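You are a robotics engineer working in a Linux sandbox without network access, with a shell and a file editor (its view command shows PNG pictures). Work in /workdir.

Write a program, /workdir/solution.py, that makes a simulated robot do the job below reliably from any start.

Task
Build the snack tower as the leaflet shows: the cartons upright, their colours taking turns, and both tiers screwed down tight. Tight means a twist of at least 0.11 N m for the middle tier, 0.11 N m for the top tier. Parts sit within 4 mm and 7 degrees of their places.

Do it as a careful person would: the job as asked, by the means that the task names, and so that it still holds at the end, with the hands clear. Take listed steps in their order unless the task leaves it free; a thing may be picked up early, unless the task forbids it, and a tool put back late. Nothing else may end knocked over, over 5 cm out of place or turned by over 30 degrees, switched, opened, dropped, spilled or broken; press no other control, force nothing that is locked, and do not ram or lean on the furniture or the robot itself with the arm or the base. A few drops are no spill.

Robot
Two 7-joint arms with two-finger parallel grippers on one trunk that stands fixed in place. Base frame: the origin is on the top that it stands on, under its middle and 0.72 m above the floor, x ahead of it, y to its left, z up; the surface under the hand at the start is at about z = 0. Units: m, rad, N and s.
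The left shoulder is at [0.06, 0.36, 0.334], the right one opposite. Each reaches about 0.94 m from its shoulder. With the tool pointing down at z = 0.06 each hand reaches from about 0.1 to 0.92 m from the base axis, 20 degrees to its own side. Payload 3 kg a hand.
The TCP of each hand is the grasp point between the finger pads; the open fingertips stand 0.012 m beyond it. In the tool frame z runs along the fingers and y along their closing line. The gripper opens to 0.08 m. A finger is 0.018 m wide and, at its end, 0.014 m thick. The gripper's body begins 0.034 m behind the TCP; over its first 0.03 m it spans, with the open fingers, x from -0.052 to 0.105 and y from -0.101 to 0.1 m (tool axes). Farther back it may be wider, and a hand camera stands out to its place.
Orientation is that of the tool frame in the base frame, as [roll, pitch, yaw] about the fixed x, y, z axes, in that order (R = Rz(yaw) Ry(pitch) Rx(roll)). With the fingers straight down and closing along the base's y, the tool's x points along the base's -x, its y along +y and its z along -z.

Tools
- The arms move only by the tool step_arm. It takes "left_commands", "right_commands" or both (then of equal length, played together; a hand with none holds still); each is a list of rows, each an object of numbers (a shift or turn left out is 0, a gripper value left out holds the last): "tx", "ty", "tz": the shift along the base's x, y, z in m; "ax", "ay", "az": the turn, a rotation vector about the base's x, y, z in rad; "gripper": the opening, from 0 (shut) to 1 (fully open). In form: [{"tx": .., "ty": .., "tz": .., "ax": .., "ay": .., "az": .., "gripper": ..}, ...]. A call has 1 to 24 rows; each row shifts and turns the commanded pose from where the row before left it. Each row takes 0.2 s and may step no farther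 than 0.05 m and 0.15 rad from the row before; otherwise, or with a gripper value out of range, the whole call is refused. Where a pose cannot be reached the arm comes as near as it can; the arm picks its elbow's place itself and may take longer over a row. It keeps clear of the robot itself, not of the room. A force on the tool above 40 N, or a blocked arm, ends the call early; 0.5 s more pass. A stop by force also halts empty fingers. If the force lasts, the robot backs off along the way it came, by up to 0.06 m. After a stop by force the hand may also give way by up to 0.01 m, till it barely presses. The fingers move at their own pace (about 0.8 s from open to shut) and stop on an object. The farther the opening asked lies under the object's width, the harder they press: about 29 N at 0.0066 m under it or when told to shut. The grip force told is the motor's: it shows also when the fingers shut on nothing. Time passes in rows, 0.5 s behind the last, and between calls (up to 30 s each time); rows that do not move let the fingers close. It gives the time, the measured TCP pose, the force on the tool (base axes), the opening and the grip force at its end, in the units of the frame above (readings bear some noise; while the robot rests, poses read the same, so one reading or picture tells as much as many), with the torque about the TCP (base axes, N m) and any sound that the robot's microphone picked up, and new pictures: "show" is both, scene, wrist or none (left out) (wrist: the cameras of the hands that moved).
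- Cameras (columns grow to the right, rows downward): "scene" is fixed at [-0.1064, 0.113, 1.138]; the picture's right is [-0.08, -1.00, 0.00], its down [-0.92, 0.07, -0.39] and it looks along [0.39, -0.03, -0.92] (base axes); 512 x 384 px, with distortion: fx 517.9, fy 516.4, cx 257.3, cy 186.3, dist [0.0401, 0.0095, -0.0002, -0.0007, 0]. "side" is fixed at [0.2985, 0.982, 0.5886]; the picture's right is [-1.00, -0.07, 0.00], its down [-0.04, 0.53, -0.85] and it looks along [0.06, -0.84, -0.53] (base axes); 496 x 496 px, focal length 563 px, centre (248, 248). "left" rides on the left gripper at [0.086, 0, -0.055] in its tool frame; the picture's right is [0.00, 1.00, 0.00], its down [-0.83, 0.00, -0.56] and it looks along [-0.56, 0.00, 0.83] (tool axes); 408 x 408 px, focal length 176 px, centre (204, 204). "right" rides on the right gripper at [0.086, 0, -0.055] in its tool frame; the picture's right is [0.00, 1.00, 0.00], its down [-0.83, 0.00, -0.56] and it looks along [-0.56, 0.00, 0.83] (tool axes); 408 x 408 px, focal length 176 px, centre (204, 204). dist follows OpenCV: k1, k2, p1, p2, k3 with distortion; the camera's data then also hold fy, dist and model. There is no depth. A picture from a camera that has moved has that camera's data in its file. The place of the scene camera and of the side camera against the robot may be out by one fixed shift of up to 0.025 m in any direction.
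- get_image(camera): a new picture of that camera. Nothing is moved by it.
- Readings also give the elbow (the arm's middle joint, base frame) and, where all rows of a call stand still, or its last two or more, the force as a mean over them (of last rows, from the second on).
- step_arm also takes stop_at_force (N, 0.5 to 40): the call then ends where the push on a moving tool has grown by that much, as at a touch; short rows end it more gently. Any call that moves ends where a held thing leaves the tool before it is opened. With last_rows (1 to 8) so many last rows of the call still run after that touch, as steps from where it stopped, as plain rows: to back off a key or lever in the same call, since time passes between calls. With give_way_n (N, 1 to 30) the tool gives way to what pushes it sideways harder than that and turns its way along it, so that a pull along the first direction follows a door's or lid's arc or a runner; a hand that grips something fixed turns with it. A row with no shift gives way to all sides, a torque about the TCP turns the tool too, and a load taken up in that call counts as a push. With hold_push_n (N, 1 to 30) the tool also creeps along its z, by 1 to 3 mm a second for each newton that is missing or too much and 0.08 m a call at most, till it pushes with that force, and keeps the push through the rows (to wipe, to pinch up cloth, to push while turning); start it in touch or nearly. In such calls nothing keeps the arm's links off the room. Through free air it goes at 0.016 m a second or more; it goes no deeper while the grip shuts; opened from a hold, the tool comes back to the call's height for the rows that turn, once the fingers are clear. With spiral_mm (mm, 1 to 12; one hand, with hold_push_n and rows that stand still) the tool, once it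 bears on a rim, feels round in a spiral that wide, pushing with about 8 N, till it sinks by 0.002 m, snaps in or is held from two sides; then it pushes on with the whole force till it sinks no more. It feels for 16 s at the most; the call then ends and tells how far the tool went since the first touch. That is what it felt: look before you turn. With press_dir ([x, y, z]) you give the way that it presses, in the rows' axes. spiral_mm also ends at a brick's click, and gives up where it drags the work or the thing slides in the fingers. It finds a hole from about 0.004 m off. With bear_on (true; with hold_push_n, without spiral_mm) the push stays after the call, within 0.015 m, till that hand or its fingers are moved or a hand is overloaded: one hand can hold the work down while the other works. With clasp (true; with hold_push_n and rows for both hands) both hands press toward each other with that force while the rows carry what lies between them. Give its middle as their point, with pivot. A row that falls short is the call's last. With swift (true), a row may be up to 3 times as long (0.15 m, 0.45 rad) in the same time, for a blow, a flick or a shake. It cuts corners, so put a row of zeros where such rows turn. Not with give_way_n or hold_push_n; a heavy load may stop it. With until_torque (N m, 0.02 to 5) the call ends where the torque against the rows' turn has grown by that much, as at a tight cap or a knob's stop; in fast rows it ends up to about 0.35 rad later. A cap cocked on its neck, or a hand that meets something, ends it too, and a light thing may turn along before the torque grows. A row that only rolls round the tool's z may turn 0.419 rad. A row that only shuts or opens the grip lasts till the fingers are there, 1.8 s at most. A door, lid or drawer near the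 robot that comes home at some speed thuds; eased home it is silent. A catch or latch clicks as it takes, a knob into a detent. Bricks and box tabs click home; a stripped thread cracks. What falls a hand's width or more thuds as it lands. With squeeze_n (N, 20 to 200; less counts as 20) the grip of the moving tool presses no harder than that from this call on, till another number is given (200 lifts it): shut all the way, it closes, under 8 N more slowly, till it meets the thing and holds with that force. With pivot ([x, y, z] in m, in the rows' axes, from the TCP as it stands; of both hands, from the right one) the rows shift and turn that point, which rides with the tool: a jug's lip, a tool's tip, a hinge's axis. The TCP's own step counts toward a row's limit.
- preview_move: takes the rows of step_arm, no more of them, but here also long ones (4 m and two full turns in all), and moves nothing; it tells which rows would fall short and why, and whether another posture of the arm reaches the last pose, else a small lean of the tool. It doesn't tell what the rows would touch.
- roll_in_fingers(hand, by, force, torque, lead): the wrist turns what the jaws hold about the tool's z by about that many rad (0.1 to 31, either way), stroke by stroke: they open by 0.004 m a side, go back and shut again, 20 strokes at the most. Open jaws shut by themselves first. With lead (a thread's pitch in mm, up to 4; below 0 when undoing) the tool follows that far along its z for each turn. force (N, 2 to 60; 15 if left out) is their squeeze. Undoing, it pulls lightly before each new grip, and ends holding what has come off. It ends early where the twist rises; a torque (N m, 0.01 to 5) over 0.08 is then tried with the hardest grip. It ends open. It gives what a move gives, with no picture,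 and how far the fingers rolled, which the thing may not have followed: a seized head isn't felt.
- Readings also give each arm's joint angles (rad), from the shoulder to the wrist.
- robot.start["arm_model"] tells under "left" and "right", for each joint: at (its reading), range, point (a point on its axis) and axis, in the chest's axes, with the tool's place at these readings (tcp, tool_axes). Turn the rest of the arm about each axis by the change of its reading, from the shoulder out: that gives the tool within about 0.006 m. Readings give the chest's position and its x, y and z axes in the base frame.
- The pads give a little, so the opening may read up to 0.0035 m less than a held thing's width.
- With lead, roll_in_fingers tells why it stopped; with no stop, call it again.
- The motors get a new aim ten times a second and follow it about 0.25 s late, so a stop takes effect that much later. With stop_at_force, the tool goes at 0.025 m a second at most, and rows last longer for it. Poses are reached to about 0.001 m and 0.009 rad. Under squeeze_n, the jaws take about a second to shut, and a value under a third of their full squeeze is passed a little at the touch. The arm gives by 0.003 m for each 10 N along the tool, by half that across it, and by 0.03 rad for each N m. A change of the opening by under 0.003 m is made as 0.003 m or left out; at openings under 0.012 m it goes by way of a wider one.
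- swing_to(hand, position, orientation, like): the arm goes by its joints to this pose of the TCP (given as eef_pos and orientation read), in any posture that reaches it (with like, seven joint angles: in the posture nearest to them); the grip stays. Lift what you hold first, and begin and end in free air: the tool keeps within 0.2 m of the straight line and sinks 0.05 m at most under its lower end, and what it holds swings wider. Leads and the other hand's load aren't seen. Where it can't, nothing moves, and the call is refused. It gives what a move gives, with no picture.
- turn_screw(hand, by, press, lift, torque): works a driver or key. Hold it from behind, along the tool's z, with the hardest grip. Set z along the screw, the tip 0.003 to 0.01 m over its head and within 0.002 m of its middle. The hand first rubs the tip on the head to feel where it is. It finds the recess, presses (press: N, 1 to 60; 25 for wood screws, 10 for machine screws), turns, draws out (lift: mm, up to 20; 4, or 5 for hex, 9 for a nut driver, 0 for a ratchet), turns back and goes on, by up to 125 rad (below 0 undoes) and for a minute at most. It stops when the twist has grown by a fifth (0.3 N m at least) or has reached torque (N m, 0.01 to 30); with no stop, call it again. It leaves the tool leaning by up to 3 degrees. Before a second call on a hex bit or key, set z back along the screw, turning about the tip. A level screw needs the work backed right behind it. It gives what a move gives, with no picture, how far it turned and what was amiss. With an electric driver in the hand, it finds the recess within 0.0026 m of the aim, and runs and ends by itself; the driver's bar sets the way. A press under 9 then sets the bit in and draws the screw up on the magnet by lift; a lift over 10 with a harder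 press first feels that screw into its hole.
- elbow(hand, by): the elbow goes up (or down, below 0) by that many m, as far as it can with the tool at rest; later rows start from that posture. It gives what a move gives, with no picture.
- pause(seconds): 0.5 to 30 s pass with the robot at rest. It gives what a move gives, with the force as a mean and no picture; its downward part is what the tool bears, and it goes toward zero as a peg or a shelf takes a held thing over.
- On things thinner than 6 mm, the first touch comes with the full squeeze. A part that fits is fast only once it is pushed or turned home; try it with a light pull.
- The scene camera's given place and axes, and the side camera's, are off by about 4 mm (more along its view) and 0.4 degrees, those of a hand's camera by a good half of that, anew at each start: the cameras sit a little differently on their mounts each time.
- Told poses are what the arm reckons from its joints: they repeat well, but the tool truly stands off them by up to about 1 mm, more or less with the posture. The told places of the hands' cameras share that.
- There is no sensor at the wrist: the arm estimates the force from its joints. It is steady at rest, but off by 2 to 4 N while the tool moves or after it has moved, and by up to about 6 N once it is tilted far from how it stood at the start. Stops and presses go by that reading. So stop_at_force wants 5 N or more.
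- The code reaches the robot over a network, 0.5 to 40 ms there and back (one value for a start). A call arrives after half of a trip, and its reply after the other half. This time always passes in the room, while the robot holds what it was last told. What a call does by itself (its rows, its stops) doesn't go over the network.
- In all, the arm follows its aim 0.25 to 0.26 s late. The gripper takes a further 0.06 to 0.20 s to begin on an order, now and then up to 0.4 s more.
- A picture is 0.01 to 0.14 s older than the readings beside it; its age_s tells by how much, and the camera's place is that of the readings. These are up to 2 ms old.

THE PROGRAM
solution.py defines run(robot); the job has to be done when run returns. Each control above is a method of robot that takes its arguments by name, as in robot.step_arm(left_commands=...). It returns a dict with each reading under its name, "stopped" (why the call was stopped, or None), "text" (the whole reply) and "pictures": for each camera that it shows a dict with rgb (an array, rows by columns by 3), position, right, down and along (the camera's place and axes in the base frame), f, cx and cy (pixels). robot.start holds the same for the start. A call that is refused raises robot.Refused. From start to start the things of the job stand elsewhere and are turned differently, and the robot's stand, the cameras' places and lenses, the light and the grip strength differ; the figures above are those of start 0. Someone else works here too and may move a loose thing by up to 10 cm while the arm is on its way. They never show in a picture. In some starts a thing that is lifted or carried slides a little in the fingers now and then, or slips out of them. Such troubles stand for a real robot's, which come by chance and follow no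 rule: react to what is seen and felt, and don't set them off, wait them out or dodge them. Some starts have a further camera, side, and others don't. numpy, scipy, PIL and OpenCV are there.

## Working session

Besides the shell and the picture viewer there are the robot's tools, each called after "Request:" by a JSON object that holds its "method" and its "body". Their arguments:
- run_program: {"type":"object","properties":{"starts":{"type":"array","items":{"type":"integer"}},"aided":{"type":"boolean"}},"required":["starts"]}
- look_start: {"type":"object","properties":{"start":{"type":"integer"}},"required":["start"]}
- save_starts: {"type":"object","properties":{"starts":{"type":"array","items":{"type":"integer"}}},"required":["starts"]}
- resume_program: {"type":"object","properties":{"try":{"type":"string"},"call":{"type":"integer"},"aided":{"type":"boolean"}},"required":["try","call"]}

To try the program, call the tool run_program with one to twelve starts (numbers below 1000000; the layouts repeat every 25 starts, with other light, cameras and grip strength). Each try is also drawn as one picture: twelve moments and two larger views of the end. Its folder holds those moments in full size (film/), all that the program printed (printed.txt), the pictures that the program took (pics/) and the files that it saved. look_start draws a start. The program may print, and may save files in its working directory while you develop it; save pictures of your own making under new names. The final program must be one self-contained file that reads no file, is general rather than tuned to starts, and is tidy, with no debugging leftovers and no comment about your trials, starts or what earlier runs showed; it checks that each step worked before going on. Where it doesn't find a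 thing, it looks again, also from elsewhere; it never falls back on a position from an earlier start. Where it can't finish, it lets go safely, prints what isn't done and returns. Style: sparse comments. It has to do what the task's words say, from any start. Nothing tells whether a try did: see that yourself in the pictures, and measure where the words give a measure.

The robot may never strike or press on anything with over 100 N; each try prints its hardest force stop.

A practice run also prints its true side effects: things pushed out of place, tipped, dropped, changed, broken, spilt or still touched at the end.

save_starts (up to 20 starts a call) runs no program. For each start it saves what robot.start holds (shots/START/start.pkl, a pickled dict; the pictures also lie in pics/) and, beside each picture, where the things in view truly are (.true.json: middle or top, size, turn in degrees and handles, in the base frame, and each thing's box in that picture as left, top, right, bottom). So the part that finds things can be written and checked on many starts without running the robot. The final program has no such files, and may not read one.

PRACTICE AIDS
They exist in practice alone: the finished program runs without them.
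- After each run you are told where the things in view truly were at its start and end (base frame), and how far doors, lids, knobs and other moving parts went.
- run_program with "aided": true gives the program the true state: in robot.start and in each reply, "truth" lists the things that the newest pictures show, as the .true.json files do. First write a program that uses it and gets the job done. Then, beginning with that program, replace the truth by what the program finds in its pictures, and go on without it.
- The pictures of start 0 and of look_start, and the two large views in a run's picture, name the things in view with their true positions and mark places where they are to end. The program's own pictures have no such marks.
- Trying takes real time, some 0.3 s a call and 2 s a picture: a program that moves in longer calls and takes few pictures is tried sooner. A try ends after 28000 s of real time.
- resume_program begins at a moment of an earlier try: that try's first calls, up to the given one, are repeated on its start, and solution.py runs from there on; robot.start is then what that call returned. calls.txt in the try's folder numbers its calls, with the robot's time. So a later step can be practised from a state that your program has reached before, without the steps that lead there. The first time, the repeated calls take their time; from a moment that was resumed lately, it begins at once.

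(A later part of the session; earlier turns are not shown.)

```bash
cd /workdir && cat src/s7_scene.py
```

```text
# ---------------------------------------------------------------- the scene and what to do next

COUNTS = {'base': 1, 'hoop': 1, 'middle': 1, 'top': 1, 'holder': 1, 'parts board': 1, 'carton board': 1,
          'side table': 1, 'leaflet': 1, 'teal': 3, 'red': 3, 'pink': 2, 'yellow': 2, 'lollipop': 3}
# The parts of a step, what carries them, their seats on it, and how far above a seat they enter and are let go.
Step = namedtuple('Step', 'kinds carrier seats entry release')
STEPS = (Step(('red', 'teal'), 'base', raised(BASE_POCKETS, BIG[2] / 2), POCKET_DEPTH, 0.0),
         Step(('hoop',), 'base', around(6) @ at(z=0.032) @ rz(np.pi), 0.076, 0.067),
         Step(('middle',), 'base', at(z=[BASE_SEAT]), SCREW, 0.0045),
         Step(('pink', 'yellow'), 'middle', raised(MIDDLE_POCKETS, SMALL[2] / 2), POCKET_DEPTH, 0.0),
         Step(('top',), 'middle', at(z=[MIDDLE_SEAT]), SCREW, 0.0045),
         Step(('lollipop',), 'top', raised(HOLES, STICK - HOLE_DEPTH), HOLE_DEPTH, 0.007))
STEP_OF = {kind: step for step in STEPS for kind in step.kinds}
TIERS = ('middle', 'top')
FLOORS = {'base': 0.0, 'middle': BASE_SEAT, 'top': BASE_SEAT + MIDDLE_SEAT}
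PICK_PLAY, PUT_PLAY = (0.003, 0.008), (0.0025, 0.0045)


def merged(things):
    """One shape of several things, in the frame of the first."""
    shape, edges, count = Shape(things[0].shape.solids), [], 0
    for thing in things:
        T, e = inv(things[0].T) @ thing.T, thing.shape.edges.copy()
        e['p'], e['owner'] = apply(T, e['p']), e['owner'] + count
        for name in ('tangent', 'a', 'b'):
            e[name] = e[name] @ axes(T).T
        edges.append(e)
        count += len(thing.shape.solids)
    shape.solids, shape.edges = moved(solids_of(things), inv(things[0].T)), np.concatenate(edges)
    shape.radius = norm(shape.edges['p']).max() + HEAD
    return shape


class Scene:
    def __init__(self):
        self.things, self.mishaps = [], []

    def of(self, *kinds):
        return [thing for thing in self.things if thing.kind in kinds]

    def tower(self):
        return self.of('base') + [thing for thing in self.things if thing.seated]

    def loose(self, kinds=STEP_OF):
        return [thing for thing in self.of(*kinds) if not thing.seated and not thing.doubted]

    def missing(self):
        counts = {kind: count - sum(not thing.doubted for thing in self.of(kind)) for kind, count in COUNTS.items()}
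        return {kind: count for kind, count in counts.items() if count}

    def unseated(self, kind):
        return COUNTS[kind] - sum(thing.seated for thing in self.of(kind))

    def step(self):
        return next((step for step in STEPS if any(map(self.unseated, step.kinds))), None)

    def solids(self, *without):
        return solids_of([thing for thing in self.things if thing not in without and not thing.doubted])

    def left_edge(self):
        if self.of('side table'):
            return self.of('side table')[0].T[1, 3]
        ys = [thing.T[1, 3] for thing in self.things]
        return (max(ys) + min(ys) + TABLE_WIDTH) / 2

    def obstacles(self, *without):
        return join(room_solids(self.left_edge()), solids_of([thing for thing in self.things if thing not in without]))

    def ground(self, points):
        height = np.zeros(points.shape[:-1])
        for board in self.of('parts board', 'carton board'):
            local = np.abs((points - pos(board.T)) @ axes(board.T))
            height[(local < board.shape.solids['half'][0])[..., :2].all(-1)] = BOARD
        return height

    # Keeping up with the pictures

    def find_missing(self, views, held=None):
        if 'base' in self.missing() and len(self.tower()) > 1:
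            self.find_tower(views, outline_matches('base', views, join(), 0, [0], count=1)[0] @ around(60))
        for kind, wanted in self.missing().items():
            if kind in CARTONS or kind == 'lollipop':
                found = find_painted(kind, wanted, views, self.solids())
            else:
                found = [(find_round if kind in STEP_OF or kind == 'base' else find_straight)(kind, views, self.solids())]
            for thing in found:
                if thing.quality > (0.45 if thing.shape.radius < 0.15 else 0.25):
                    stale = sorted((old for old in self.of(kind) if old.doubted), key=lambda old: norm(pos(old.T - thing.T)))
                    thing.tight = any(old.tight for old in stale)
                    self.things = [old for old in self.things if old not in stale[:1]] + [thing]
        for thing in [thing for kind in STEP_OF for thing in self.loose([kind]) if thing is not held]:
            self.read_print(thing)
            self.try_seat(thing)

    def read_print(self, thing):
        if thing.kind in CARTONS:
            evidence = print_evidence(thing, thing.views, self.solids(thing)) + thing.right_way_up
            thing.T, thing.right_way_up = thing.T @ ry(np.pi * (evidence < 0)), min(abs(evidence), 0.15)

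    def find_tower(self, views, guesses):
        tower = self.tower()
        shape, others = merged(tower), self.solids(*tower)
        views = best_views(views, pos(guesses[0]), 3)
        T = max((fit_pose(shape, T, views, others, (4, 2), weight=LEVEL) for T in guesses), key=lambda fit: fit[1])[0]
        T, quality = fit_pose(shape, T, views, others, weight=LEVEL)
        if quality > 0.45:
            self.shift_tower(level(T) @ inv(tower[0].T))
            for thing in tower:
                thing.doubted, thing.views = False, list(views)

    def shift_tower(self, by):
        for thing in self.tower():
            thing.T = by @ thing.T

    def check(self, view, *without):
        """Doubts the things that a new view should show but doesn't."""
        for thing in self.things:
            if thing in without or thing.shape.radius > 0.15 or norm(pos(thing.T - view.T)) > 0.38:
                continue
            others = self.solids(thing)
            if len(open_edges(view, thing.shape, thing.T, others, 9999)['p']) > 0.2 * len(thing.shape.edges):
                quality = fit_pose(thing.shape, thing.T, [view], others, (4, 2), weight=spread_of(0.001, 0.03))[1]
                thing.doubted = quality < (0.55 if thing.doubted else 0.3)
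                thing.views = thing.views[-5:] + [view] * (quality > 0.45)

    def refine(self, thing, view=None):
        """Fits a thing to its views, to the latest alone if it has shifted since the others."""
        def fit(views, windows):
            if thing in self.tower():
                prior = raised(thing.T, FLOORS[thing.kind] - thing.T[2, 3])
                return fit_pose(thing.shape, thing.T, views, others, windows, prior, LEVEL)
            main = thing.solids[:1]
            gap = main['T'][0, 2, 3] - extent(main, UP[None, None])[0, 0] - self.ground(pos(thing.T)[None])[0]
            weight = spread_of((0.02, 0.02, 0.0005), 0.05) if abs(gap) < 0.0035 else spread_of(0.005, 0.1)
            return fit_pose(thing.shape, thing.T, views, others, windows, raised(thing.T, -gap * (abs(gap) < 0.0035)), weight)

        others = self.solids(thing)
        if view:
            T, quality = fit([view], (7, 4, 2.5, 1.5))
            thing.doubted = quality < 0.4
            if thing.doubted:
                return
            shifted = norm(offset(T, thing.T)[:3]) > 0.0025 or norm(offset(T, thing.T)[3:]) > 0.08
            thing.views = [old for old in thing.views if old is not view and not shifted][-3:] + [view]
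            self.set_pose(thing, T)
        T, thing.quality = fit(thing.views, (2.5, 1.5, 1.5))
        self.set_pose(thing, T)
        if thing.kind == 'hoop':
            thing.T = with_best_heading(thing)

    def set_pose(self, thing, T):
        if thing in self.tower():
            self.shift_tower(level(T) @ inv(thing.T))
        else:
            thing.T = level(T) if thing.kind not in CARTONS and lean(T) < 2 * DEG else T

    # Seats

    def carrier(self, kind):
        return self.of(STEP_OF[kind].carrier)[0]

    def free_seats(self, kind):
        """The seats that a kind of part may take next: colours take turns, and the bow goes before a red carton."""
        step = STEP_OF[kind]
        if not any(thing.kind == step.carrier for thing in self.tower()):
            return np.zeros((0, 4, 4))
        seats = self.carrier(kind).T @ step.seats
        free = np.ones(len(seats), bool)
        for thing in self.tower():
            apart = np.arange(len(seats)) - norm(pos(seats @ at(y=-0.06 * (kind == 'hoop')) - thing.T)).argmin()
            if thing.kind in step.kinds:
                free &= (apart != 0) & ((kind not in CARTONS) | (apart % 2 == (thing.kind != kind)))
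            if (kind, thing.kind) == ('hoop', 'red'):
                free &= apart % 2 == 0
        return seats[free]

    def try_seat(self, thing):
        for seat in self.free_seats(thing.kind):
            error = inv(seat) @ thing.T
            turned = thing.kind in CARTONS and abs(error[1, 0]) > 0.11
            high = error[2, 3] - 0.005 * (thing.kind in TIERS)
            if norm(pos(error)[:2]) < (0.007 if thing.kind == 'lollipop' else 0.0045) and -0.008 < high < 0.004:
                if lean(error) < (10 if thing.kind == 'lollipop' else 6) * DEG and not turned:
                    thing.seated, thing.T = True, seat @ rz(heading(error) * (thing.kind not in CARTONS))

    # Choosing a move

    def station(self, thing, grasps, poses, plays, costs=0.0, without=()):
        return Station(thing.kind, grasps, poses, self.obstacles(thing, *without), plays, costs, self.mishaps)

    def source(self, thing, T=None, without=()):
        T = thing.T if T is None else T
        if thing.kind == 'lollipop':
            return self.station(thing, lollipop_grasps(T), T[None], PICK_PLAY, without=without)
        return self.station(thing, GRASPS[thing.kind], alike(thing.kind, T), PICK_PLAY, without=without)

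    def grasp_cost(self, thing, T=None, without=(), most=7):
        source = self.source(thing, T, without)
        move = best_move(thing, source, source, most)
        return move.cost if move else np.inf

    def to_seat(self, thing, source, most=np.inf):
        seats = self.free_seats(thing.kind)
        seats = seats[clearance(moved(thing.shape.solids, seats), self.solids(thing, *self.tower())) > 0.001]
        if STEP_OF[thing.kind] is not self.step() or not len(seats):
            return None
        G = source.grasps['T']
        # A part's foot has to show in the hand's camera, and a tier to turn about the tool's axis.
        costs = 2 * np.maximum(G[:, 2, 0], 0) + np.where(G[:, 2, 0] > (0.1 if thing.kind == 'lollipop' else 0.6), np.inf, 0)
        if thing.kind in TIERS:
            costs = np.where(G[:, 2, 2] < -0.997, 0, np.inf)
        poses = alike(thing.kind, raised(seats, STEP_OF[thing.kind].release))
        move = best_move(thing, source, self.station(thing, source.grasps, poses, PUT_PLAY, costs), most)
        return move and move._replace(purpose='seat')

    def free_spots(self, thing, count=7):
        span = 0.05 if thing.kind == 'lollipop' else thing.shape.radius
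        spots = np.stack(mesh(np.arange(0.22, 0.6, 0.02), self.left_edge() - np.arange(0.12, TABLE_WIDTH - 0.15, 0.02), [0]), 1)
        heights = self.ground(spots[:, None] + (span + 0.004) * around(12)[:, :3, 0])
        spots = (spots + heights[:, :1] * UP)[np.ptp(heights, axis=1) == 0]
        others = self.obstacles(thing, *self.of('parts board', 'carton board', 'side table'))[1:]
        room = clearance(moved(drum(span, 0, 0.12), at(*spots.T)), others, 0.09)
        radius = np.min([norm((spots - pos(T))[:, :2]) for T in SHOULDER.values()], 0)
        costs = 15 * (0.09 - room) + norm(spots - pos(thing.T)) + 10 * np.maximum(0.33 - radius, 0)
        costs, chosen = costs + 50 * (room < 0.005), []
        for k in np.argsort(costs):
            if len(chosen) < count and (norm(spots[chosen] - spots[k]) > 0.09).all():
                chosen.append(k)
        return spots[chosen], np.where(costs < 50, costs, np.inf)[chosen]

    def rests(self, thing, grasps, upright=False):
        """A station of poses at free spots; lying ones cost more where the hand can't lean over their top end."""
        stances = [np.eye(4)]
        if thing.kind in CARTONS:
            stances += [] if upright else list(rx(np.pi / 2) @ around(4))
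            stances = [raised(T, np.abs(T[2, :3]) @ CARTONS[thing.kind] / 2) for T in stances]
        if thing.kind == 'lollipop':
            stances = [at(0.02, 0, HEAD) @ ry(82.2 * DEG) @ rz(np.arctan2(thing.T[2, 1], -thing.T[2, 0]))]
        spots, costs = self.free_spots(thing)
        poses = (at(*spots.T)[:, None, None] @ around(12)[:, None] @ np.array(stances)).reshape(-1, 4, 4)
        leaning = at(*pos(poses).T) @ rz(np.arctan2(poses[:, 1, 2], poses[:, 0, 2])) @ at(0.03, 0, 0.03) @ ry(0.8) @ DOWN
        hemmed_in = clearance(moved(join(SHUT_HAND[6:], ball((0, 0, -0.24), 0.1)), leaning), self.obstacles(thing)) < 0.003
        reach = np.min([np.abs(norm(pos(leaning @ inv(FLANGE) - T)) - 0.5) for T in SHOULDER.values()], 0)
        costs = np.repeat(costs, 12 * len(stances)) + (lean(poses) > 1) * (3 + 4 * hemmed_in + 15 * np.maximum(reach - 0.1, 0))
        return self.station(thing, grasps, poses, PUT_PLAY, costs[:, None])

    def aside(self, thing, source):
        """A move to a free spot, if possible to one from which the thing can go on toward its seat."""
        target, moves = self.rests(thing, source.grasps), []
        while len(moves) < 6 and (move := best_move(thing, source, target)):
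            onward = self.source(thing, move.end.T)
            if STEP_OF[thing.kind] is not self.step() or self.to_seat(thing, onward, 4.5):
                return move
            moves.append((move, onward))
            target.ban(move.end.T)
        for move, onward in moves:
            if best_move(thing, onward, self.rests(thing, onward.grasps, upright=True)):
                return move
        return moves[0][0] if moves else None

    def push(self, thing):
        """A straight push with shut fingers to where the thing is easier to grasp."""
        best, lengths = Move(thing, None, None, 20), np.arange(1, 21) * 0.01
        for way in rz(np.arctan2(thing.T[1, 2], thing.T[0, 2])) @ around(24):
            poses = at(*(lengths[:, None] * way[:3, 0]).T) @ thing.T
            room = clearance(moved(thing.shape.solids[:1], raised(poses, 0.002)), self.obstacles(thing))
            stops = [k for k in (2, 4, 7, 11, 15, 19) if (room > -np.minimum(0.05 * lengths, 0.003) - 0.001)[:k + 1].all()]
            pushers = pusher_poses(thing, way, self.ground(pos(thing.T)[None])[0]) if stops else []
            source = len(pushers) and self.station(thing, pushers, thing.T[None], PUSH_PLAY)
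            if not source or not best_move(thing, source, source):
                continue
            for k in stops:
                move = best_move(thing, source, self.station(thing, pushers, poses[k:k + 1], PUSH_PLAY), best.cost - 15 * lengths[k])
                if move and source.spaces[HANDS.index(move.end.hand)].line(move.start.q, move.end.tool, SHUT_HAND) is not None:
                    cost = move.cost + 15 * lengths[k]
                    open_air = clearance(ball(pos(raised(poses[k], 0.1)), 0)[None], source.solids, 0.1)[0]
                    cost += min(self.grasp_cost(thing, poses[k], most=min(7, best.cost - cost)), 13 - 60 * open_air)
                    best = min(best, move._replace(cost=cost, purpose='push'), key=lambda move: move.cost)
        return best if best.start else None

    def burden(self, thing):
        """How much of the other loose things lies or leans on this one."""
        others = [other for other in self.loose() if other is not thing]
        covered = clearance(moved(thing.shape.solids, raised(thing.T, np.array([0.01, 0.03]))), solids_of(others)).min() < -0.003
        slanted = [other for other in others if other.kind in CARTONS and np.abs(other.T[2, :3]).max() < 0.99]
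        return 9 * covered + 2 * (clearance(thing.solids[None], solids_of(slanted))[0] < 0.003)

    def next_move(self):
        due = sorted(self.loose(self.step().kinds), key=self.burden)
        sources = {thing: self.source(thing) for thing in due}
        moves = [self.to_seat(thing, sources[thing]) for thing in due]
        best = min(filter(None, moves), default=None,
                   key=lambda move: move.cost + self.burden(move.thing) - 1.5 * (lean(move.thing.T) > 0.5))
        if best and best.cost + self.burden(best.thing) < 6.5:
            return best
        for thing in due:
            if self.burden(thing) < 9 and np.isfinite(self.grasp_cost(thing)) and thing.times_set_aside < 2:
                if move := self.aside(thing, sources[thing]):
                    return move
        return best or next(filter(None, map(self.make_room, due)), None)

    def make_room(self, thing):
        """A move that frees a thing: of a neighbour if those are what is in the way, else a push."""
        hemmed_in = self.burden(thing) >= 9 or not np.isfinite(self.grasp_cost(thing))
        around_it = thing.solids if hemmed_in else solids_of(self.tower())
        near = {other: clearance(around_it[None], other.solids, 0.1)[0] for other in self.loose() if other is not thing}
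        near = [other for other in sorted(near, key=near.get) if near[other] < 0.1 and other.times_set_aside < 3]
        if np.isfinite(self.grasp_cost(thing, without=near)):
            for other in sorted(near, key=lambda other: np.isinf(self.grasp_cost(thing, without=[other]))):
                if move := self.aside(other, self.source(other)):
                    return move
        return (self.push(thing) if hemmed_in else None) or self.aside(thing, self.source(thing))
```

```bash
cd /workdir && cat src/s1_geom.py src/s2_models.py
```

```text
"""Builds the snack tower: big cartons, hoop, middle tier, small cartons, top tier, lollipops."""
import itertools
from collections import namedtuple

import cv2
import numpy as np
from scipy import ndimage
from scipy.spatial.transform import Rotation

# ---------------------------------------------------------------- geometry

DEG = np.pi / 180
UP = np.array([0.0, 0.0, 1.0])
DOWN = np.diag([-1.0, 1.0, -1.0, 1.0])


def turn(axis, angle):
    angle = np.asarray(angle, float)
    i, j = (axis + 1) % 3, (axis + 2) % 3
    T = np.zeros(angle.shape + (4, 4))
    T[..., axis, axis] = T[..., 3, 3] = 1
    T[..., i, i] = T[..., j, j] = np.cos(angle)
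    T[..., j, i] = np.sin(angle)
    T[..., i, j] = -T[..., j, i]
    return T


def rx(angle):
    return turn(0, angle)


def ry(angle):
    return turn(1, angle)


def rz(angle):
    return turn(2, angle)


def at(x=0.0, y=0.0, z=0.0):
    p = np.stack(np.broadcast_arrays(x, y, z), -1)
    T = np.zeros(p.shape[:-1] + (4, 4)) + np.eye(4)
    T[..., :3, 3] = p
    return T


def pos(T):
    return T[..., :3, 3]


def axes(T):
    return T[..., :3, :3]


def placed(T, p):
    T = T.copy()
    T[..., :3, 3] = p
    return T


def inv(T):
    return np.linalg.inv(T)


def apply(T, points):
    return points @ axes(T).swapaxes(-1, -2) + pos(T)[..., None, :]


def norm(v):
    return np.sqrt(np.einsum('...i,...i', v, v))


def unit(v):
    return v / np.maximum(norm(v), 1e-12)[..., None]


def dot(a, b):
    return np.einsum('...i,...i', a, b)


def cross(a, b):
    return a[..., [1, 2, 0]] * b[..., [2, 0, 1]] - a[..., [2, 0, 1]] * b[..., [1, 2, 0]]


def offset(goal, start):
    """Shift and rotation vector, in base axes, from one pose to another."""
    spin = Rotation.from_matrix(axes(goal) @ axes(start).swapaxes(-1, -2)).as_rotvec()
    return np.concatenate([pos(goal) - pos(start), spin], -1)


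def nudged(T, step):
    out = placed(T, pos(T) + step[:3])
    out[:3, :3] = Rotation.from_rotvec(step[3:]).as_matrix() @ axes(T)
    return out


def heading(T):
    return np.arctan2(T[..., 1, 0], T[..., 0, 0])


def lean(T):
    return np.arccos(np.clip(T[..., 2, 2], -1, 1))


def raised(T, by):
    return at(z=by) @ T


def level(T):
    return at(*pos(T)) @ rz(heading(T))


def mesh(*ranges):
    return [g.ravel() for g in np.meshgrid(*ranges, indexing='ij')]


# A solid is a box or a z-cylinder with these half sizes, grown by a radius.
SOLID = np.dtype([('T', float, (4, 4)), ('half', float, 3), ('round', bool), ('grow', float), ('paint', 'U6')])


def box(T, size, paint=''):
    T = T.reshape(-1, 4, 4)
    s = np.zeros(len(T), SOLID)
    s['T'], s['half'], s['paint'] = T, np.array(size) / 2, paint
    return s


def block(x, y, z, paint=''):
    return box(at(np.mean(x), np.mean(y), np.mean(z)), (np.ptp(x), np.ptp(y), np.ptp(z)), paint)


def drum(radius, low, high, paint='', T=np.eye(4)):
    s = box(T @ at(z=(low + high) / 2), (2 * radius, 2 * radius, high - low), paint)
    s['round'] = True
    return s


def ball(centre, radius, paint=''):
    s = box(at(*centre), (0, 0, 0), paint)
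    s['grow'] = radius
    return s


def join(*solids):
    return np.concatenate(solids, -1) if solids else np.zeros(0, SOLID)


def moved(solids, T):
    out = np.broadcast_to(solids, T.shape[:-2] + solids.shape[-1:]).copy()
    out['T'] = T[..., None, :, :] @ solids['T']
    return out


def grown(solids, by):
    out = solids.copy()
    out['grow'] += by
    return out


def nearest_in(s, points):
    R, half = axes(s['T']), s['half']
    p = ((points - pos(s['T']))[:, None] @ R)[:, 0]
    q = np.clip(p, -half, half)
    scale = np.minimum(1, half[:, 0] / np.maximum(norm(p[:, :2]), 1e-9))
    q[:, :2] = np.where(s['round'][:, None], p[:, :2] * scale[:, None], q[:, :2])
    return (R @ q[..., None])[..., 0] + pos(s['T'])


def extent(s, directions):
    local, half = np.abs(directions @ axes(s['T'])), s['half'][:, None]
    flat = np.where(s['round'][:, None], half[..., 0] * norm(local[..., :2]), dot(local[..., :2], half[..., :2]))
    return flat + local[..., 2] * half[..., 2] + s['grow'][:, None]


def gaps(a, b):
    """Lower bounds on the distances of pairs of solids, by separating axes."""
    p = pos(a['T'])
    for _ in range(2):
        q = nearest_in(b, p)
        p = nearest_in(a, q)
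    u, v = axes(a['T']).swapaxes(1, 2), axes(b['T']).swapaxes(1, 2)
    crossed = cross(u[:, :, None], v[:, None]).reshape(-1, 9, 3)
    n = unit(np.concatenate([u, v, crossed, (p - q)[:, None], (p - nearest_in(b, p))[:, None]], 1) + 1e-9 * UP)
    return (np.abs(dot(n, (pos(a['T']) - pos(b['T']))[:, None])) - extent(a, n) - extent(b, n)).max(1)


def clearance(bodies, others, limit=0.02):
    """For each row of solids, its least distance to the others, up to a limit."""
    out = np.full(len(bodies), float(limit))
    flat = bodies.ravel()
    if len(flat) == 0 or len(others) == 0:
        return out
    centres, radii = pos(flat['T']), norm(flat['half']) + flat['grow']
    spans, middles = extent(others, np.eye(3)[None]) + limit, pos(others['T'])
    low, high = (centres - radii[:, None]).min(0), (centres + radii[:, None]).max(0)
    own = extent(flat, np.eye(3)[None])
    pairs = [(np.flatnonzero((np.abs(centres - middles[k]) < own + spans[k]).all(1)), k)
             for k in np.flatnonzero(((middles + spans > low) & (middles - spans < high)).all(1))]
    if not any(len(i) for i, _ in pairs):
        return out
    i, k = np.concatenate([i for i, _ in pairs]), np.concatenate([np.full(len(i), k) for i, k in pairs])
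    row = i // bodies.shape[1]
    apart = norm(centres[i] - nearest_in(others[k], centres[i])) - others['grow'][k]
    np.minimum.at(out, row, apart - (flat['half'].min(1) + flat['grow'])[i])
    unsure = (apart - radii[i] < out[row] - 1e-9) & (out[row] > -0.004)
    if unsure.any():
        np.minimum.at(out, row[unsure], gaps(flat[i[unsure]], others[k[unsure]]))
    return out


def ray_spans(origin, directions, s):
    """Where rays (rows) enter and leave solids (columns); entry > exit is a miss."""
    R, half = axes(s['T']), s['half'] + s['grow'][:, None]
    o = ((origin - pos(s['T']))[:, None] @ R)[:, 0]
    d = (directions @ R).swapaxes(0, 1) + 1e-12
    a, b = (-half - o) / d, (half - o) / d
    enter, leave = np.minimum(a, b).max(2), np.maximum(a, b).min(2)
    is_ball = ~s['half'].any(1)
    curved = s['round'] | is_ball
    keep = np.stack([curved, curved, is_ball], 1)[curved]
    o, d = o[curved] * keep, d[:, curved] * keep
    middle = -dot(o, d) / dot(d, d)
    square = middle ** 2 - (dot(o, o) - half[curved, 0] ** 2) / dot(d, d)
    root = np.sign(square) * np.sqrt(np.abs(square))
    enter[:, curved] = np.maximum(enter[:, curved], middle - root)
    leave[:, curved] = np.minimum(leave[:, curved], middle + root)
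    return enter, leave


# ---------------------------------------------------------------- shapes

# A sample of a crease between faces a and b, or of a round side of that radius about the tangent.
EDGE = np.dtype([('p', float, 3), ('tangent', float, 3), ('radius', float), ('a', float, 3), ('b', float, 3),
                 ('owner', int)])


def sphere_points(n):
    z = (np.arange(n) + 0.5) / n * 2 - 1
    angle = np.arange(n) * 2.399963
    return np.stack([np.sqrt(1 - z * z) * np.cos(angle), np.sqrt(1 - z * z) * np.sin(angle), z], 1)


def edge_samples(solids, step):
    found = []

    def add(p, tangent, radius=0.0, a=(0, 0, 0), b=(0, 0, 0)):
        e = np.zeros(len(p), EDGE)
        R = axes(s['T']).T
        e['p'], e['tangent'], e['a'], e['b'] = apply(s['T'], p), tangent @ R, a @ R, b @ R
        e['radius'], e['owner'] = radius, owner
        found.append(e)

    def spread(half):
        n = int(2 * half / step + 0.3)
        return ((np.arange(n) + 1) / (n + 1) * 2 - 1)[:, None] * half

    eye = np.eye(3)
    for owner, s in enumerate(solids):
        half = s['half']
        if not s['paint']:
            continue
        if not half.any():
            add(np.zeros((48, 3)), sphere_points(48), s['grow'])
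        elif s['round']:
            ring = rz(np.linspace(0, 2 * np.pi, max(12, int(6 * half[0] / step + 0.3)), endpoint=False))
            out, along = ring[:, :3, 0], ring[:, :3, 1]
            for sign in (-1, 1):
                add(out * half[0] + sign * half[2] * UP, along, a=out, b=sign * UP)
                add(spread(half[2]) * UP, sign * UP, half[0])
        else:
            for i, u, v in itertools.product(range(3), (-1, 1), (-1, 1)):
                a, b = u * eye[(i + 1) % 3], v * eye[(i + 2) % 3]
                add(spread(half[i]) * eye[i] + (a + b) * half, eye[i], a=a, b=b)
    return np.concatenate(found)


class Shape:
    def __init__(self, *solids, step=0.003):
        self.solids = join(*solids)
        self.edges = edge_samples(self.solids, step)
        self.radius = norm(self.edges['p']).max() + self.solids['grow'].max()


def around(n):
    return rz(np.arange(n) * 2 * np.pi / n)


def hand_solids(width):
    finger = join(block((-0.009, 0.009), (0, 0.0145), (-0.006, 0.012)),
                  box(at(0, 0.0155, -0.015) @ rx(0.62), (0.021, 0.011, 0.022)),
                  block((-0.0105, 0.0105), (0.003, 0.0265), (-0.036, -0.022)))
    return join(moved(finger, at(y=width / 2)), moved(finger, rz(np.pi) @ at(y=width / 2)),
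                block((-0.021, 0.021), (-0.102, 0.102), (-0.11, -0.034)),
                block((-0.053, 0.075), (-0.018, 0.018), (-0.1, -0.047)),
                block((0.068, 0.106), (-0.022, 0.022), (-0.09, -0.046)),
                block((-0.025, 0.025), (-0.095, 0.095), (-0.145, -0.11)),
                drum(0.05, -0.16, -0.09))


def finger_shape(width, frame):
    lines = np.array([[8.7, 13.5, 9.9, 8.8, 10.0, 10.0], [8.9, 14.4, -4.2, 8.9, 14.3, 8.1],
                      [8.9, 9.0, 8.1, 9.0, 9.3, -3.9], [7.0, 8.2, -5.5, -7.2, 8.6, -5.3],
                      [10.3, 24.5, -21.5, 8.8, 16.6, -7.0], [10.1, 24.9, -32.2, 10.2, 25.1, -23.4],
                      [-9.1, 8.7, -6.9, -10.9, 15.8, -19.1]]).reshape(-1, 2, 3) / 1000 + (0, width / 2, 0)
    lines = apply(frame, np.concatenate([lines[:, ::-1], lines * (1, -1, 1)]))
    shape = Shape(ball((0, 0, -1), 0.001, 'white'))
    shape.edges = np.zeros(len(lines) * 7, EDGE)
    shape.edges['p'] = np.linspace(lines[:, 0], lines[:, 1], 7, axis=1).reshape(-1, 3)
    shape.edges['tangent'] = np.repeat(unit(lines[:, 1] - lines[:, 0]), 7, 0)
    return shape


def hoop_shape():
    shape = Shape(drum(HOOP_RADIUS + 0.0013, 0, HOOP_HEIGHT, 'purple'), step=0.006)
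    outer = shape.edges[shape.edges['radius'] == 0]
    inner = outer.copy()
    inner['p'] -= 0.0026 * outer['a']
    inner['a'] *= -1
    shape.edges = np.concatenate([outer, inner])
    shape.edges['owner'] = np.round(np.arctan2(shape.edges['p'][:, 1], shape.edges['p'][:, 0]) / (15 * DEG)) % 24
    shape.solids = join(box(around(24) @ at(HOOP_RADIUS - 0.0003, 0, HOOP_HEIGHT / 2), (0.002, 0.021, HOOP_HEIGHT), 'purple'),
                        block((-0.024, 0.024), (-0.095, -0.080), (0, HOOP_HEIGHT), 'purple'))
    return shape


BIG, SMALL = np.array([0.048, 0.022, 0.088]), np.array([0.038, 0.017, 0.056])
CARTONS = {'red': BIG, 'teal': BIG, 'pink': SMALL, 'yellow': SMALL}
BASE_POCKETS = around(6) @ at(0, 0.061, 0.020)
MIDDLE_POCKETS = around(4) @ at(0, 0.048, 0.0045)
POCKET_DEPTH, HOLE_DEPTH = 0.012, 0.020
BASE_SEAT, MIDDLE_SEAT, SCREW = 0.112, 0.066, 0.012
HOLES = around(3) @ at(0, 0.0135, 0.035)
HOOP_RADIUS, HOOP_HEIGHT = 0.080, 0.022
HEAD, STICK = 0.0107, 0.0655
BOARD = 0.008

SHAPES = {name: Shape(box(at(), size, name)) for name, size in CARTONS.items()}
SHAPES['base'] = Shape(drum(0.097, 0.001, 0.018, 'yellow'), drum(0.093, 0, 0.020),
                       box(BASE_POCKETS @ at(z=0.0055), (0.0548, 0.0283, 0.011), 'brown'),
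                       drum(0.016, 0.020, BASE_SEAT, 'beige'), drum(0.004, BASE_SEAT, BASE_SEAT + SCREW))
SHAPES['middle'] = Shape(drum(0.072, 0.0035, 0.0045, 'beige'), drum(0.066, 0, 0.004),
                         box(MIDDLE_POCKETS @ at(z=0.0059), (0.0451, 0.024, 0.0118), 'brown'),
                         drum(0.0147, 0.0045, 0.065, 'beige'), drum(0.004, 0.065, MIDDLE_SEAT + SCREW))
SHAPES['top'] = Shape(drum(0.056, 0.0035, 0.0045, 'beige'), drum(0.050, 0, 0.004), drum(0.020, 0.0045, 0.035, 'beige'),
                      drum(0.0023, -0.0014, -0.0013, 'brown', HOLES))
SHAPES['lollipop'] = Shape(ball((0, 0, 0), HEAD, 'orange'), drum(0.0072, -0.014, -0.004), drum(0.0045, -0.024, -0.014),
                           drum(0.0018, 0.0012 - STICK, -0.022, 'white'), step=0.002)
SHAPES['holder'] = Shape(box(at(z=0.01), (0.0237, 0.14, 0.02), 'plain'),
                         drum(0.0026, 0.0186, 0.0187, 'brown', at(y=np.array([-0.057, 0, 0.057]))))
SHAPES['hoop'] = hoop_shape()
SHAPES['carton board'] = Shape(box(at(z=BOARD / 2), (0.22, 0.29, BOARD), 'wood'), step=0.012)
SHAPES['parts board'] = Shape(box(at(z=BOARD / 2), (0.30, 0.33, BOARD), 'wood'), step=0.012)
SHAPES['side table'] = Shape(block((-0.2, 0.2), (0, 0.5), (-0.001, 0), 'wood'), step=0.012)
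SHAPES['side table'].edges = SHAPES['side table'].edges[SHAPES['side table'].edges['p'][:, 1] < 0.001]
SHAPES['leaflet'] = Shape(block((0, 0.02), (-0.21, 0.21), (-0.001, 0), 'paper'),
                          box(ry(-60 * DEG) @ at(0.15, 0, -0.001), (0.30, 0.42, 0.002), 'paper'), step=0.01)
TABLE_WIDTH = 1.218
```

Request:
{"method": "run_program", "body": {"starts": [14,1,2,8], "aided": true}}

```text
start 14: the program ran to its end; ended at 43 s after 30 calls; force stops 0; side effects: tower red is still touched; picture: runs/007_start14/film.png
truly, at the start (base frame, m): gold tower base middle [0.341, 0.005, 0.062], turned -87.0 degrees; red biscuit carton middle [0.45, 0.439, 0.052], turned 102.0 degrees; teal biscuit carton middle [0.261, 0.371, 0.052], turned 87.0 degrees; red biscuit carton middle [0.505, 0.147, 0.047], turned 164.0 degrees; teal biscuit carton middle [0.248, 0.237, 0.052], turned -174.0 degrees; red biscuit carton middle [0.445, 0.371, 0.052], turned -120.0 degrees; teal biscuit carton middle [0.367, 0.406, 0.052], turned -5.0 degrees; pink sweet carton middle [0.402, 0.284, 0.036], turned 65.0 degrees; yellow sweet carton middle [0.264, 0.313, 0.036], turned 133.0 degrees; pink sweet carton middle [0.268, 0.44, 0.036], turned 99.0 degrees; yellow sweet carton middle [0.317, 0.181, 0.036], turned 46.0 degrees; purple ribbon hoop middle [0.467, -0.425, 0.019], turned -155.0 degrees; orange lollipop middle [0.237, -0.414, 0.007], turned -62.0 degrees; orange lollipop middle [0.431, -0.293, 0.015], turned 175.0 degrees; orange lollipop middle [0.354, -0.429, 0.015], turned -37.0 degrees; middle tier middle [0.296, -0.23, 0.047], turned 30.0 degrees
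truly, at the end (base frame, m): gold tower base middle [0.341, 0.005, 0.062], turned -87.0 degrees; red biscuit carton middle [0.45, 0.439, 0.052], turned 102.0 degrees; teal biscuit carton middle [0.261, 0.371, 0.052], turned 87.0 degrees; red biscuit carton middle [0.505, 0.146, 0.162], turned 165.0 degrees; teal biscuit carton middle [0.248, 0.237, 0.052], turned -174.0 degrees; red biscuit carton middle [0.445, 0.371, 0.052], turned -120.0 degrees; teal biscuit carton middle [0.367, 0.406, 0.052], turned -5.0 degrees; pink sweet carton middle [0.402, 0.284, 0.036], turned 65.0 degrees; yellow sweet carton middle [0.264, 0.313, 0.036], turned 133.0 degrees; pink sweet carton middle [0.268, 0.44, 0.036], turned 99.0 degrees; yellow sweet carton middle [0.317, 0.181, 0.036], turned 46.0 degrees; purple ribbon hoop middle [0.467, -0.425, 0.019], turned -155.0 degrees; orange lollipop middle [0.237, -0.414, 0.007], turned -62.0 degrees; orange lollipop middle [0.431, -0.293, 0.015], turned 175.0 degrees; orange lollipop middle [0.354, -0.429, 0.015], turned -37.0 degrees; middle tier middle [0.296, -0.23, 0.047], turned 30.0 degrees
CRASH tion(thing, source.grasps, poses, PUT_PLAY, costs), most)
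  File "solution.py", line 1167, in best_move
    if end and (cost := start.cost + end.cost + source.grasps['cost'][g]) < (move.cost if move else most):
                        ^^^^^^^^^^
AttributeError: 'bool' object has no attribute 'cost'

start 1: the program ran to its end; ended at 41 s after 30 calls; force stops 0; side effects: tower red is still touched; picture: runs/007_start1/film.png
truly, at the start (base frame, m): gold tower base middle [0.332, -0.095, 0.062], turned 9.0 degrees; red biscuit carton middle [0.254, 0.3, 0.052], turned -119.0 degrees; teal biscuit carton middle [0.247, 0.153, 0.052], turned 37.0 degrees; red biscuit carton middle [0.441, 0.064, 0.052], turned 22.0 degrees; teal biscuit carton middle [0.168, 0.07, 0.024], turned -176.0 degrees; red biscuit carton middle [0.495, 0.406, 0.024], turned -106.0 degrees; teal biscuit carton middle [0.315, 0.093, 0.052], turned 84.0 degrees; pink sweet carton middle [0.465, 0.281, 0.036], turned -15.0 degrees; yellow sweet carton middle [0.291, 0.204, 0.036], turned 18.0 degrees; pink sweet carton middle [0.24, 0.361, 0.028], turned -165.0 degrees; yellow sweet carton middle [0.408, 0.235, 0.036], turned 75.0 degrees; purple ribbon hoop middle [0.529, -0.506, 0.019], turned -101.0 degrees; orange lollipop middle [0.226, -0.497, 0.012], turned 105.0 degrees; orange lollipop middle [0.315, -0.49, 0.015], turned 5.0 degrees; orange lollipop middle [0.226, -0.556, 0.007], turned 15.0 degrees; middle tier middle [0.344, -0.333, 0.047], turned -97.0 degrees
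truly, at the end (base frame, m): gold tower base middle [0.332, -0.095, 0.062], turned 9.0 degrees; red biscuit carton middle [0.254, 0.3, 0.052], turned -119.0 degrees; teal biscuit carton middle [0.247, 0.153, 0.052], turned 37.0 degrees; red biscuit carton middle [0.442, 0.064, 0.169], turned 22.0 degrees; teal biscuit carton middle [0.168, 0.07, 0.024], turned -176.0 degrees; red biscuit carton middle [0.495, 0.406, 0.024], turned -106.0 degrees; teal biscuit carton middle [0.315, 0.093, 0.052], turned 84.0 degrees; pink sweet carton middle [0.465, 0.281, 0.036], turned -15.0 degrees; yellow sweet carton middle [0.291, 0.204, 0.036], turned 18.0 degrees; pink sweet carton middle [0.24, 0.361, 0.028], turned -165.0 degrees; yellow sweet carton middle [0.408, 0.235, 0.036], turned 75.0 degrees; purple ribbon hoop middle [0.529, -0.506, 0.019], turned -101.0 degrees; orange lollipop middle [0.226, -0.497, 0.012], turned 105.0 degrees; orange lollipop middle [0.315, -0.49, 0.015], turned 5.0 degrees; orange lollipop middle [0.226, -0.556, 0.007], turned 15.0 degrees; middle tier middle [0.344, -0.333, 0.047], turned -97.0 degrees
CRASH tion(thing, source.grasps, poses, PUT_PLAY, costs), most)
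  File "solution.py", line 1167, in best_move
    if end and (cost := start.cost + end.cost + source.grasps['cost'][g]) < (move.cost if move else most):
                        ^^^^^^^^^^
AttributeError: 'bool' object has no attribute 'cost'

start 2: the program ran to its end; ended at 83 s after 48 calls; force stops 0; side effects: tower red is still touched; picture: runs/007_start2/film.png
truly, at the start (base frame, m): gold tower base middle [0.343, -0.095, 0.062], turned 162.0 degrees; red biscuit carton middle [0.342, 0.076, 0.052], turned -152.0 degrees; teal biscuit carton middle [0.333, 0.31, 0.052], turned 33.0 degrees; red biscuit carton middle [0.507, 0.077, 0.039], turned -98.0 degrees; teal biscuit carton middle [0.49, 0.423, 0.024], turned 74.0 degrees; red biscuit carton middle [0.438, 0.276, 0.052], turned -111.0 degrees; teal biscuit carton middle [0.262, 0.145, 0.052], turned 87.0 degrees; pink sweet carton middle [0.361, 0.151, 0.036], turned 88.0 degrees; yellow sweet carton middle [0.252, 0.25, 0.036], turned -97.0 degrees; pink sweet carton middle [0.305, 0.147, 0.036], turned -56.0 degrees; yellow sweet carton middle [0.207, 0.108, 0.009], turned 60.0 degrees; purple ribbon hoop middle [0.506, -0.518, 0.019], turned -4.0 degrees; orange lollipop middle [0.353, -0.517, 0.015], turned 176.0 degrees; orange lollipop middle [0.155, -0.498, 0.007], turned -20.0 degrees; orange lollipop middle [0.216, -0.489, 0.007], turned -49.0 degrees; middle tier middle [0.315, -0.318, 0.047], turned -3.0 degrees
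truly, at the end (base frame, m): gold tower base middle [0.343, -0.095, 0.062], turned 162.0 degrees; red biscuit carton middle [0.341, 0.076, 0.052], turned -152.0 degrees; teal biscuit carton middle [0.333, 0.31, 0.052], turned 33.0 degrees; red biscuit carton middle [0.507, 0.077, 0.156], turned -98.0 degrees; teal biscuit carton middle [0.49, 0.423, 0.024], turned 74.0 degrees; red biscuit carton middle [0.438, 0.275, 0.052], turned -111.0 degrees; teal biscuit carton middle [0.262, 0.145, 0.052], turned 87.0 degrees; pink sweet carton middle [0.361, 0.151, 0.036], turned 88.0 degrees; yellow sweet carton middle [0.252, 0.25, 0.036], turned -97.0 degrees; pink sweet carton middle [0.305, 0.147, 0.036], turned -56.0 degrees; yellow sweet carton middle [0.207, 0.108, 0.009], turned 60.0 degrees; purple ribbon hoop middle [0.506, -0.518, 0.019], turned -4.0 degrees; orange lollipop middle [0.353, -0.517, 0.015], turned 176.0 degrees; orange lollipop middle [0.155, -0.498, 0.007], turned -20.0 degrees; orange lollipop middle [0.216, -0.489, 0.007], turned -49.0 degrees; middle tier middle [0.315, -0.318, 0.047], turned -3.0 degrees
CRASH tion(thing, source.grasps, poses, PUT_PLAY, costs), most)
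  File "solution.py", line 1167, in best_move
    if end and (cost := start.cost + end.cost + source.grasps['cost'][g]) < (move.cost if move else most):
                        ^^^^^^^^^^
AttributeError: 'bool' object has no attribute 'cost'

start 8: the program ran to its end; ended at 79 s after 48 calls; force stops 0; side effects: tower red is still touched; picture: runs/007_start8/film.png
truly, at the start (base frame, m): gold tower base middle [0.353, -0.004, 0.062], turned 4.0 degrees; red biscuit carton middle [0.448, 0.304, 0.052], turned 22.0 degrees; teal biscuit carton middle [0.241, 0.323, 0.052], turned 75.0 degrees; red biscuit carton middle [0.417, 0.226, 0.052], turned 2.0 degrees; teal biscuit carton middle [0.334, 0.289, 0.052], turned 151.0 degrees; red biscuit carton middle [0.284, 0.235, 0.052], turned 64.0 degrees; teal biscuit carton middle [0.357, 0.333, 0.052], turned -2.0 degrees; pink sweet carton middle [0.458, 0.353, 0.036], turned 17.0 degrees; yellow sweet carton middle [0.422, 0.474, 0.009], turned 169.0 degrees; pink sweet carton middle [0.251, 0.411, 0.036], turned 85.0 degrees; yellow sweet carton middle [0.363, 0.393, 0.036], turned 149.0 degrees; purple ribbon hoop middle [0.479, -0.399, 0.019], turned 176.0 degrees; orange lollipop middle [0.276, -0.327, 0.015], turned -6.0 degrees; orange lollipop middle [0.359, -0.432, 0.015], turned 83.0 degrees; orange lollipop middle [0.327, -0.479, 0.01], turned -62.0 degrees; middle tier middle [0.34, -0.223, 0.047], turned -88.0 degrees
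truly, at the end (base frame, m): gold tower base middle [0.353, -0.004, 0.062], turned 4.0 degrees; red biscuit carton middle [0.448, 0.303, 0.167], turned 22.0 degrees; teal biscuit carton middle [0.241, 0.323, 0.052], turned 75.0 degrees; red biscuit carton middle [0.417, 0.226, 0.052], turned 2.0 degrees; teal biscuit carton middle [0.334, 0.289, 0.052], turned 151.0 degrees; red biscuit carton middle [0.284, 0.235, 0.052], turned 64.0 degrees; teal biscuit carton middle [0.357, 0.333, 0.052], turned -2.0 degrees; pink sweet carton middle [0.458, 0.353, 0.036], turned 17.0 degrees; yellow sweet carton middle [0.422, 0.474, 0.009], turned 169.0 degrees; pink sweet carton middle [0.251, 0.411, 0.036], turned 85.0 degrees; yellow sweet carton middle [0.363, 0.393, 0.036], turned 149.0 degrees; purple ribbon hoop middle [0.479, -0.399, 0.019], turned 176.0 degrees; orange lollipop middle [0.276, -0.327, 0.015], turned -6.0 degrees; orange lollipop middle [0.359, -0.432, 0.015], turned 83.0 degrees; orange lollipop middle [0.327, -0.479, 0.01], turned -62.0 degrees; middle tier middle [0.34, -0.223, 0.047], turned -88.0 degrees
CRASH tion(thing, source.grasps, poses, PUT_PLAY, costs), most)
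  File "solution.py", line 1167, in best_move
    if end and (cost := start.cost + end.cost + source.grasps['cost'][g]) < (move.cost if move else most):
                        ^^^^^^^^^^
AttributeError: 'bool' object has no attribute 'cost'
```

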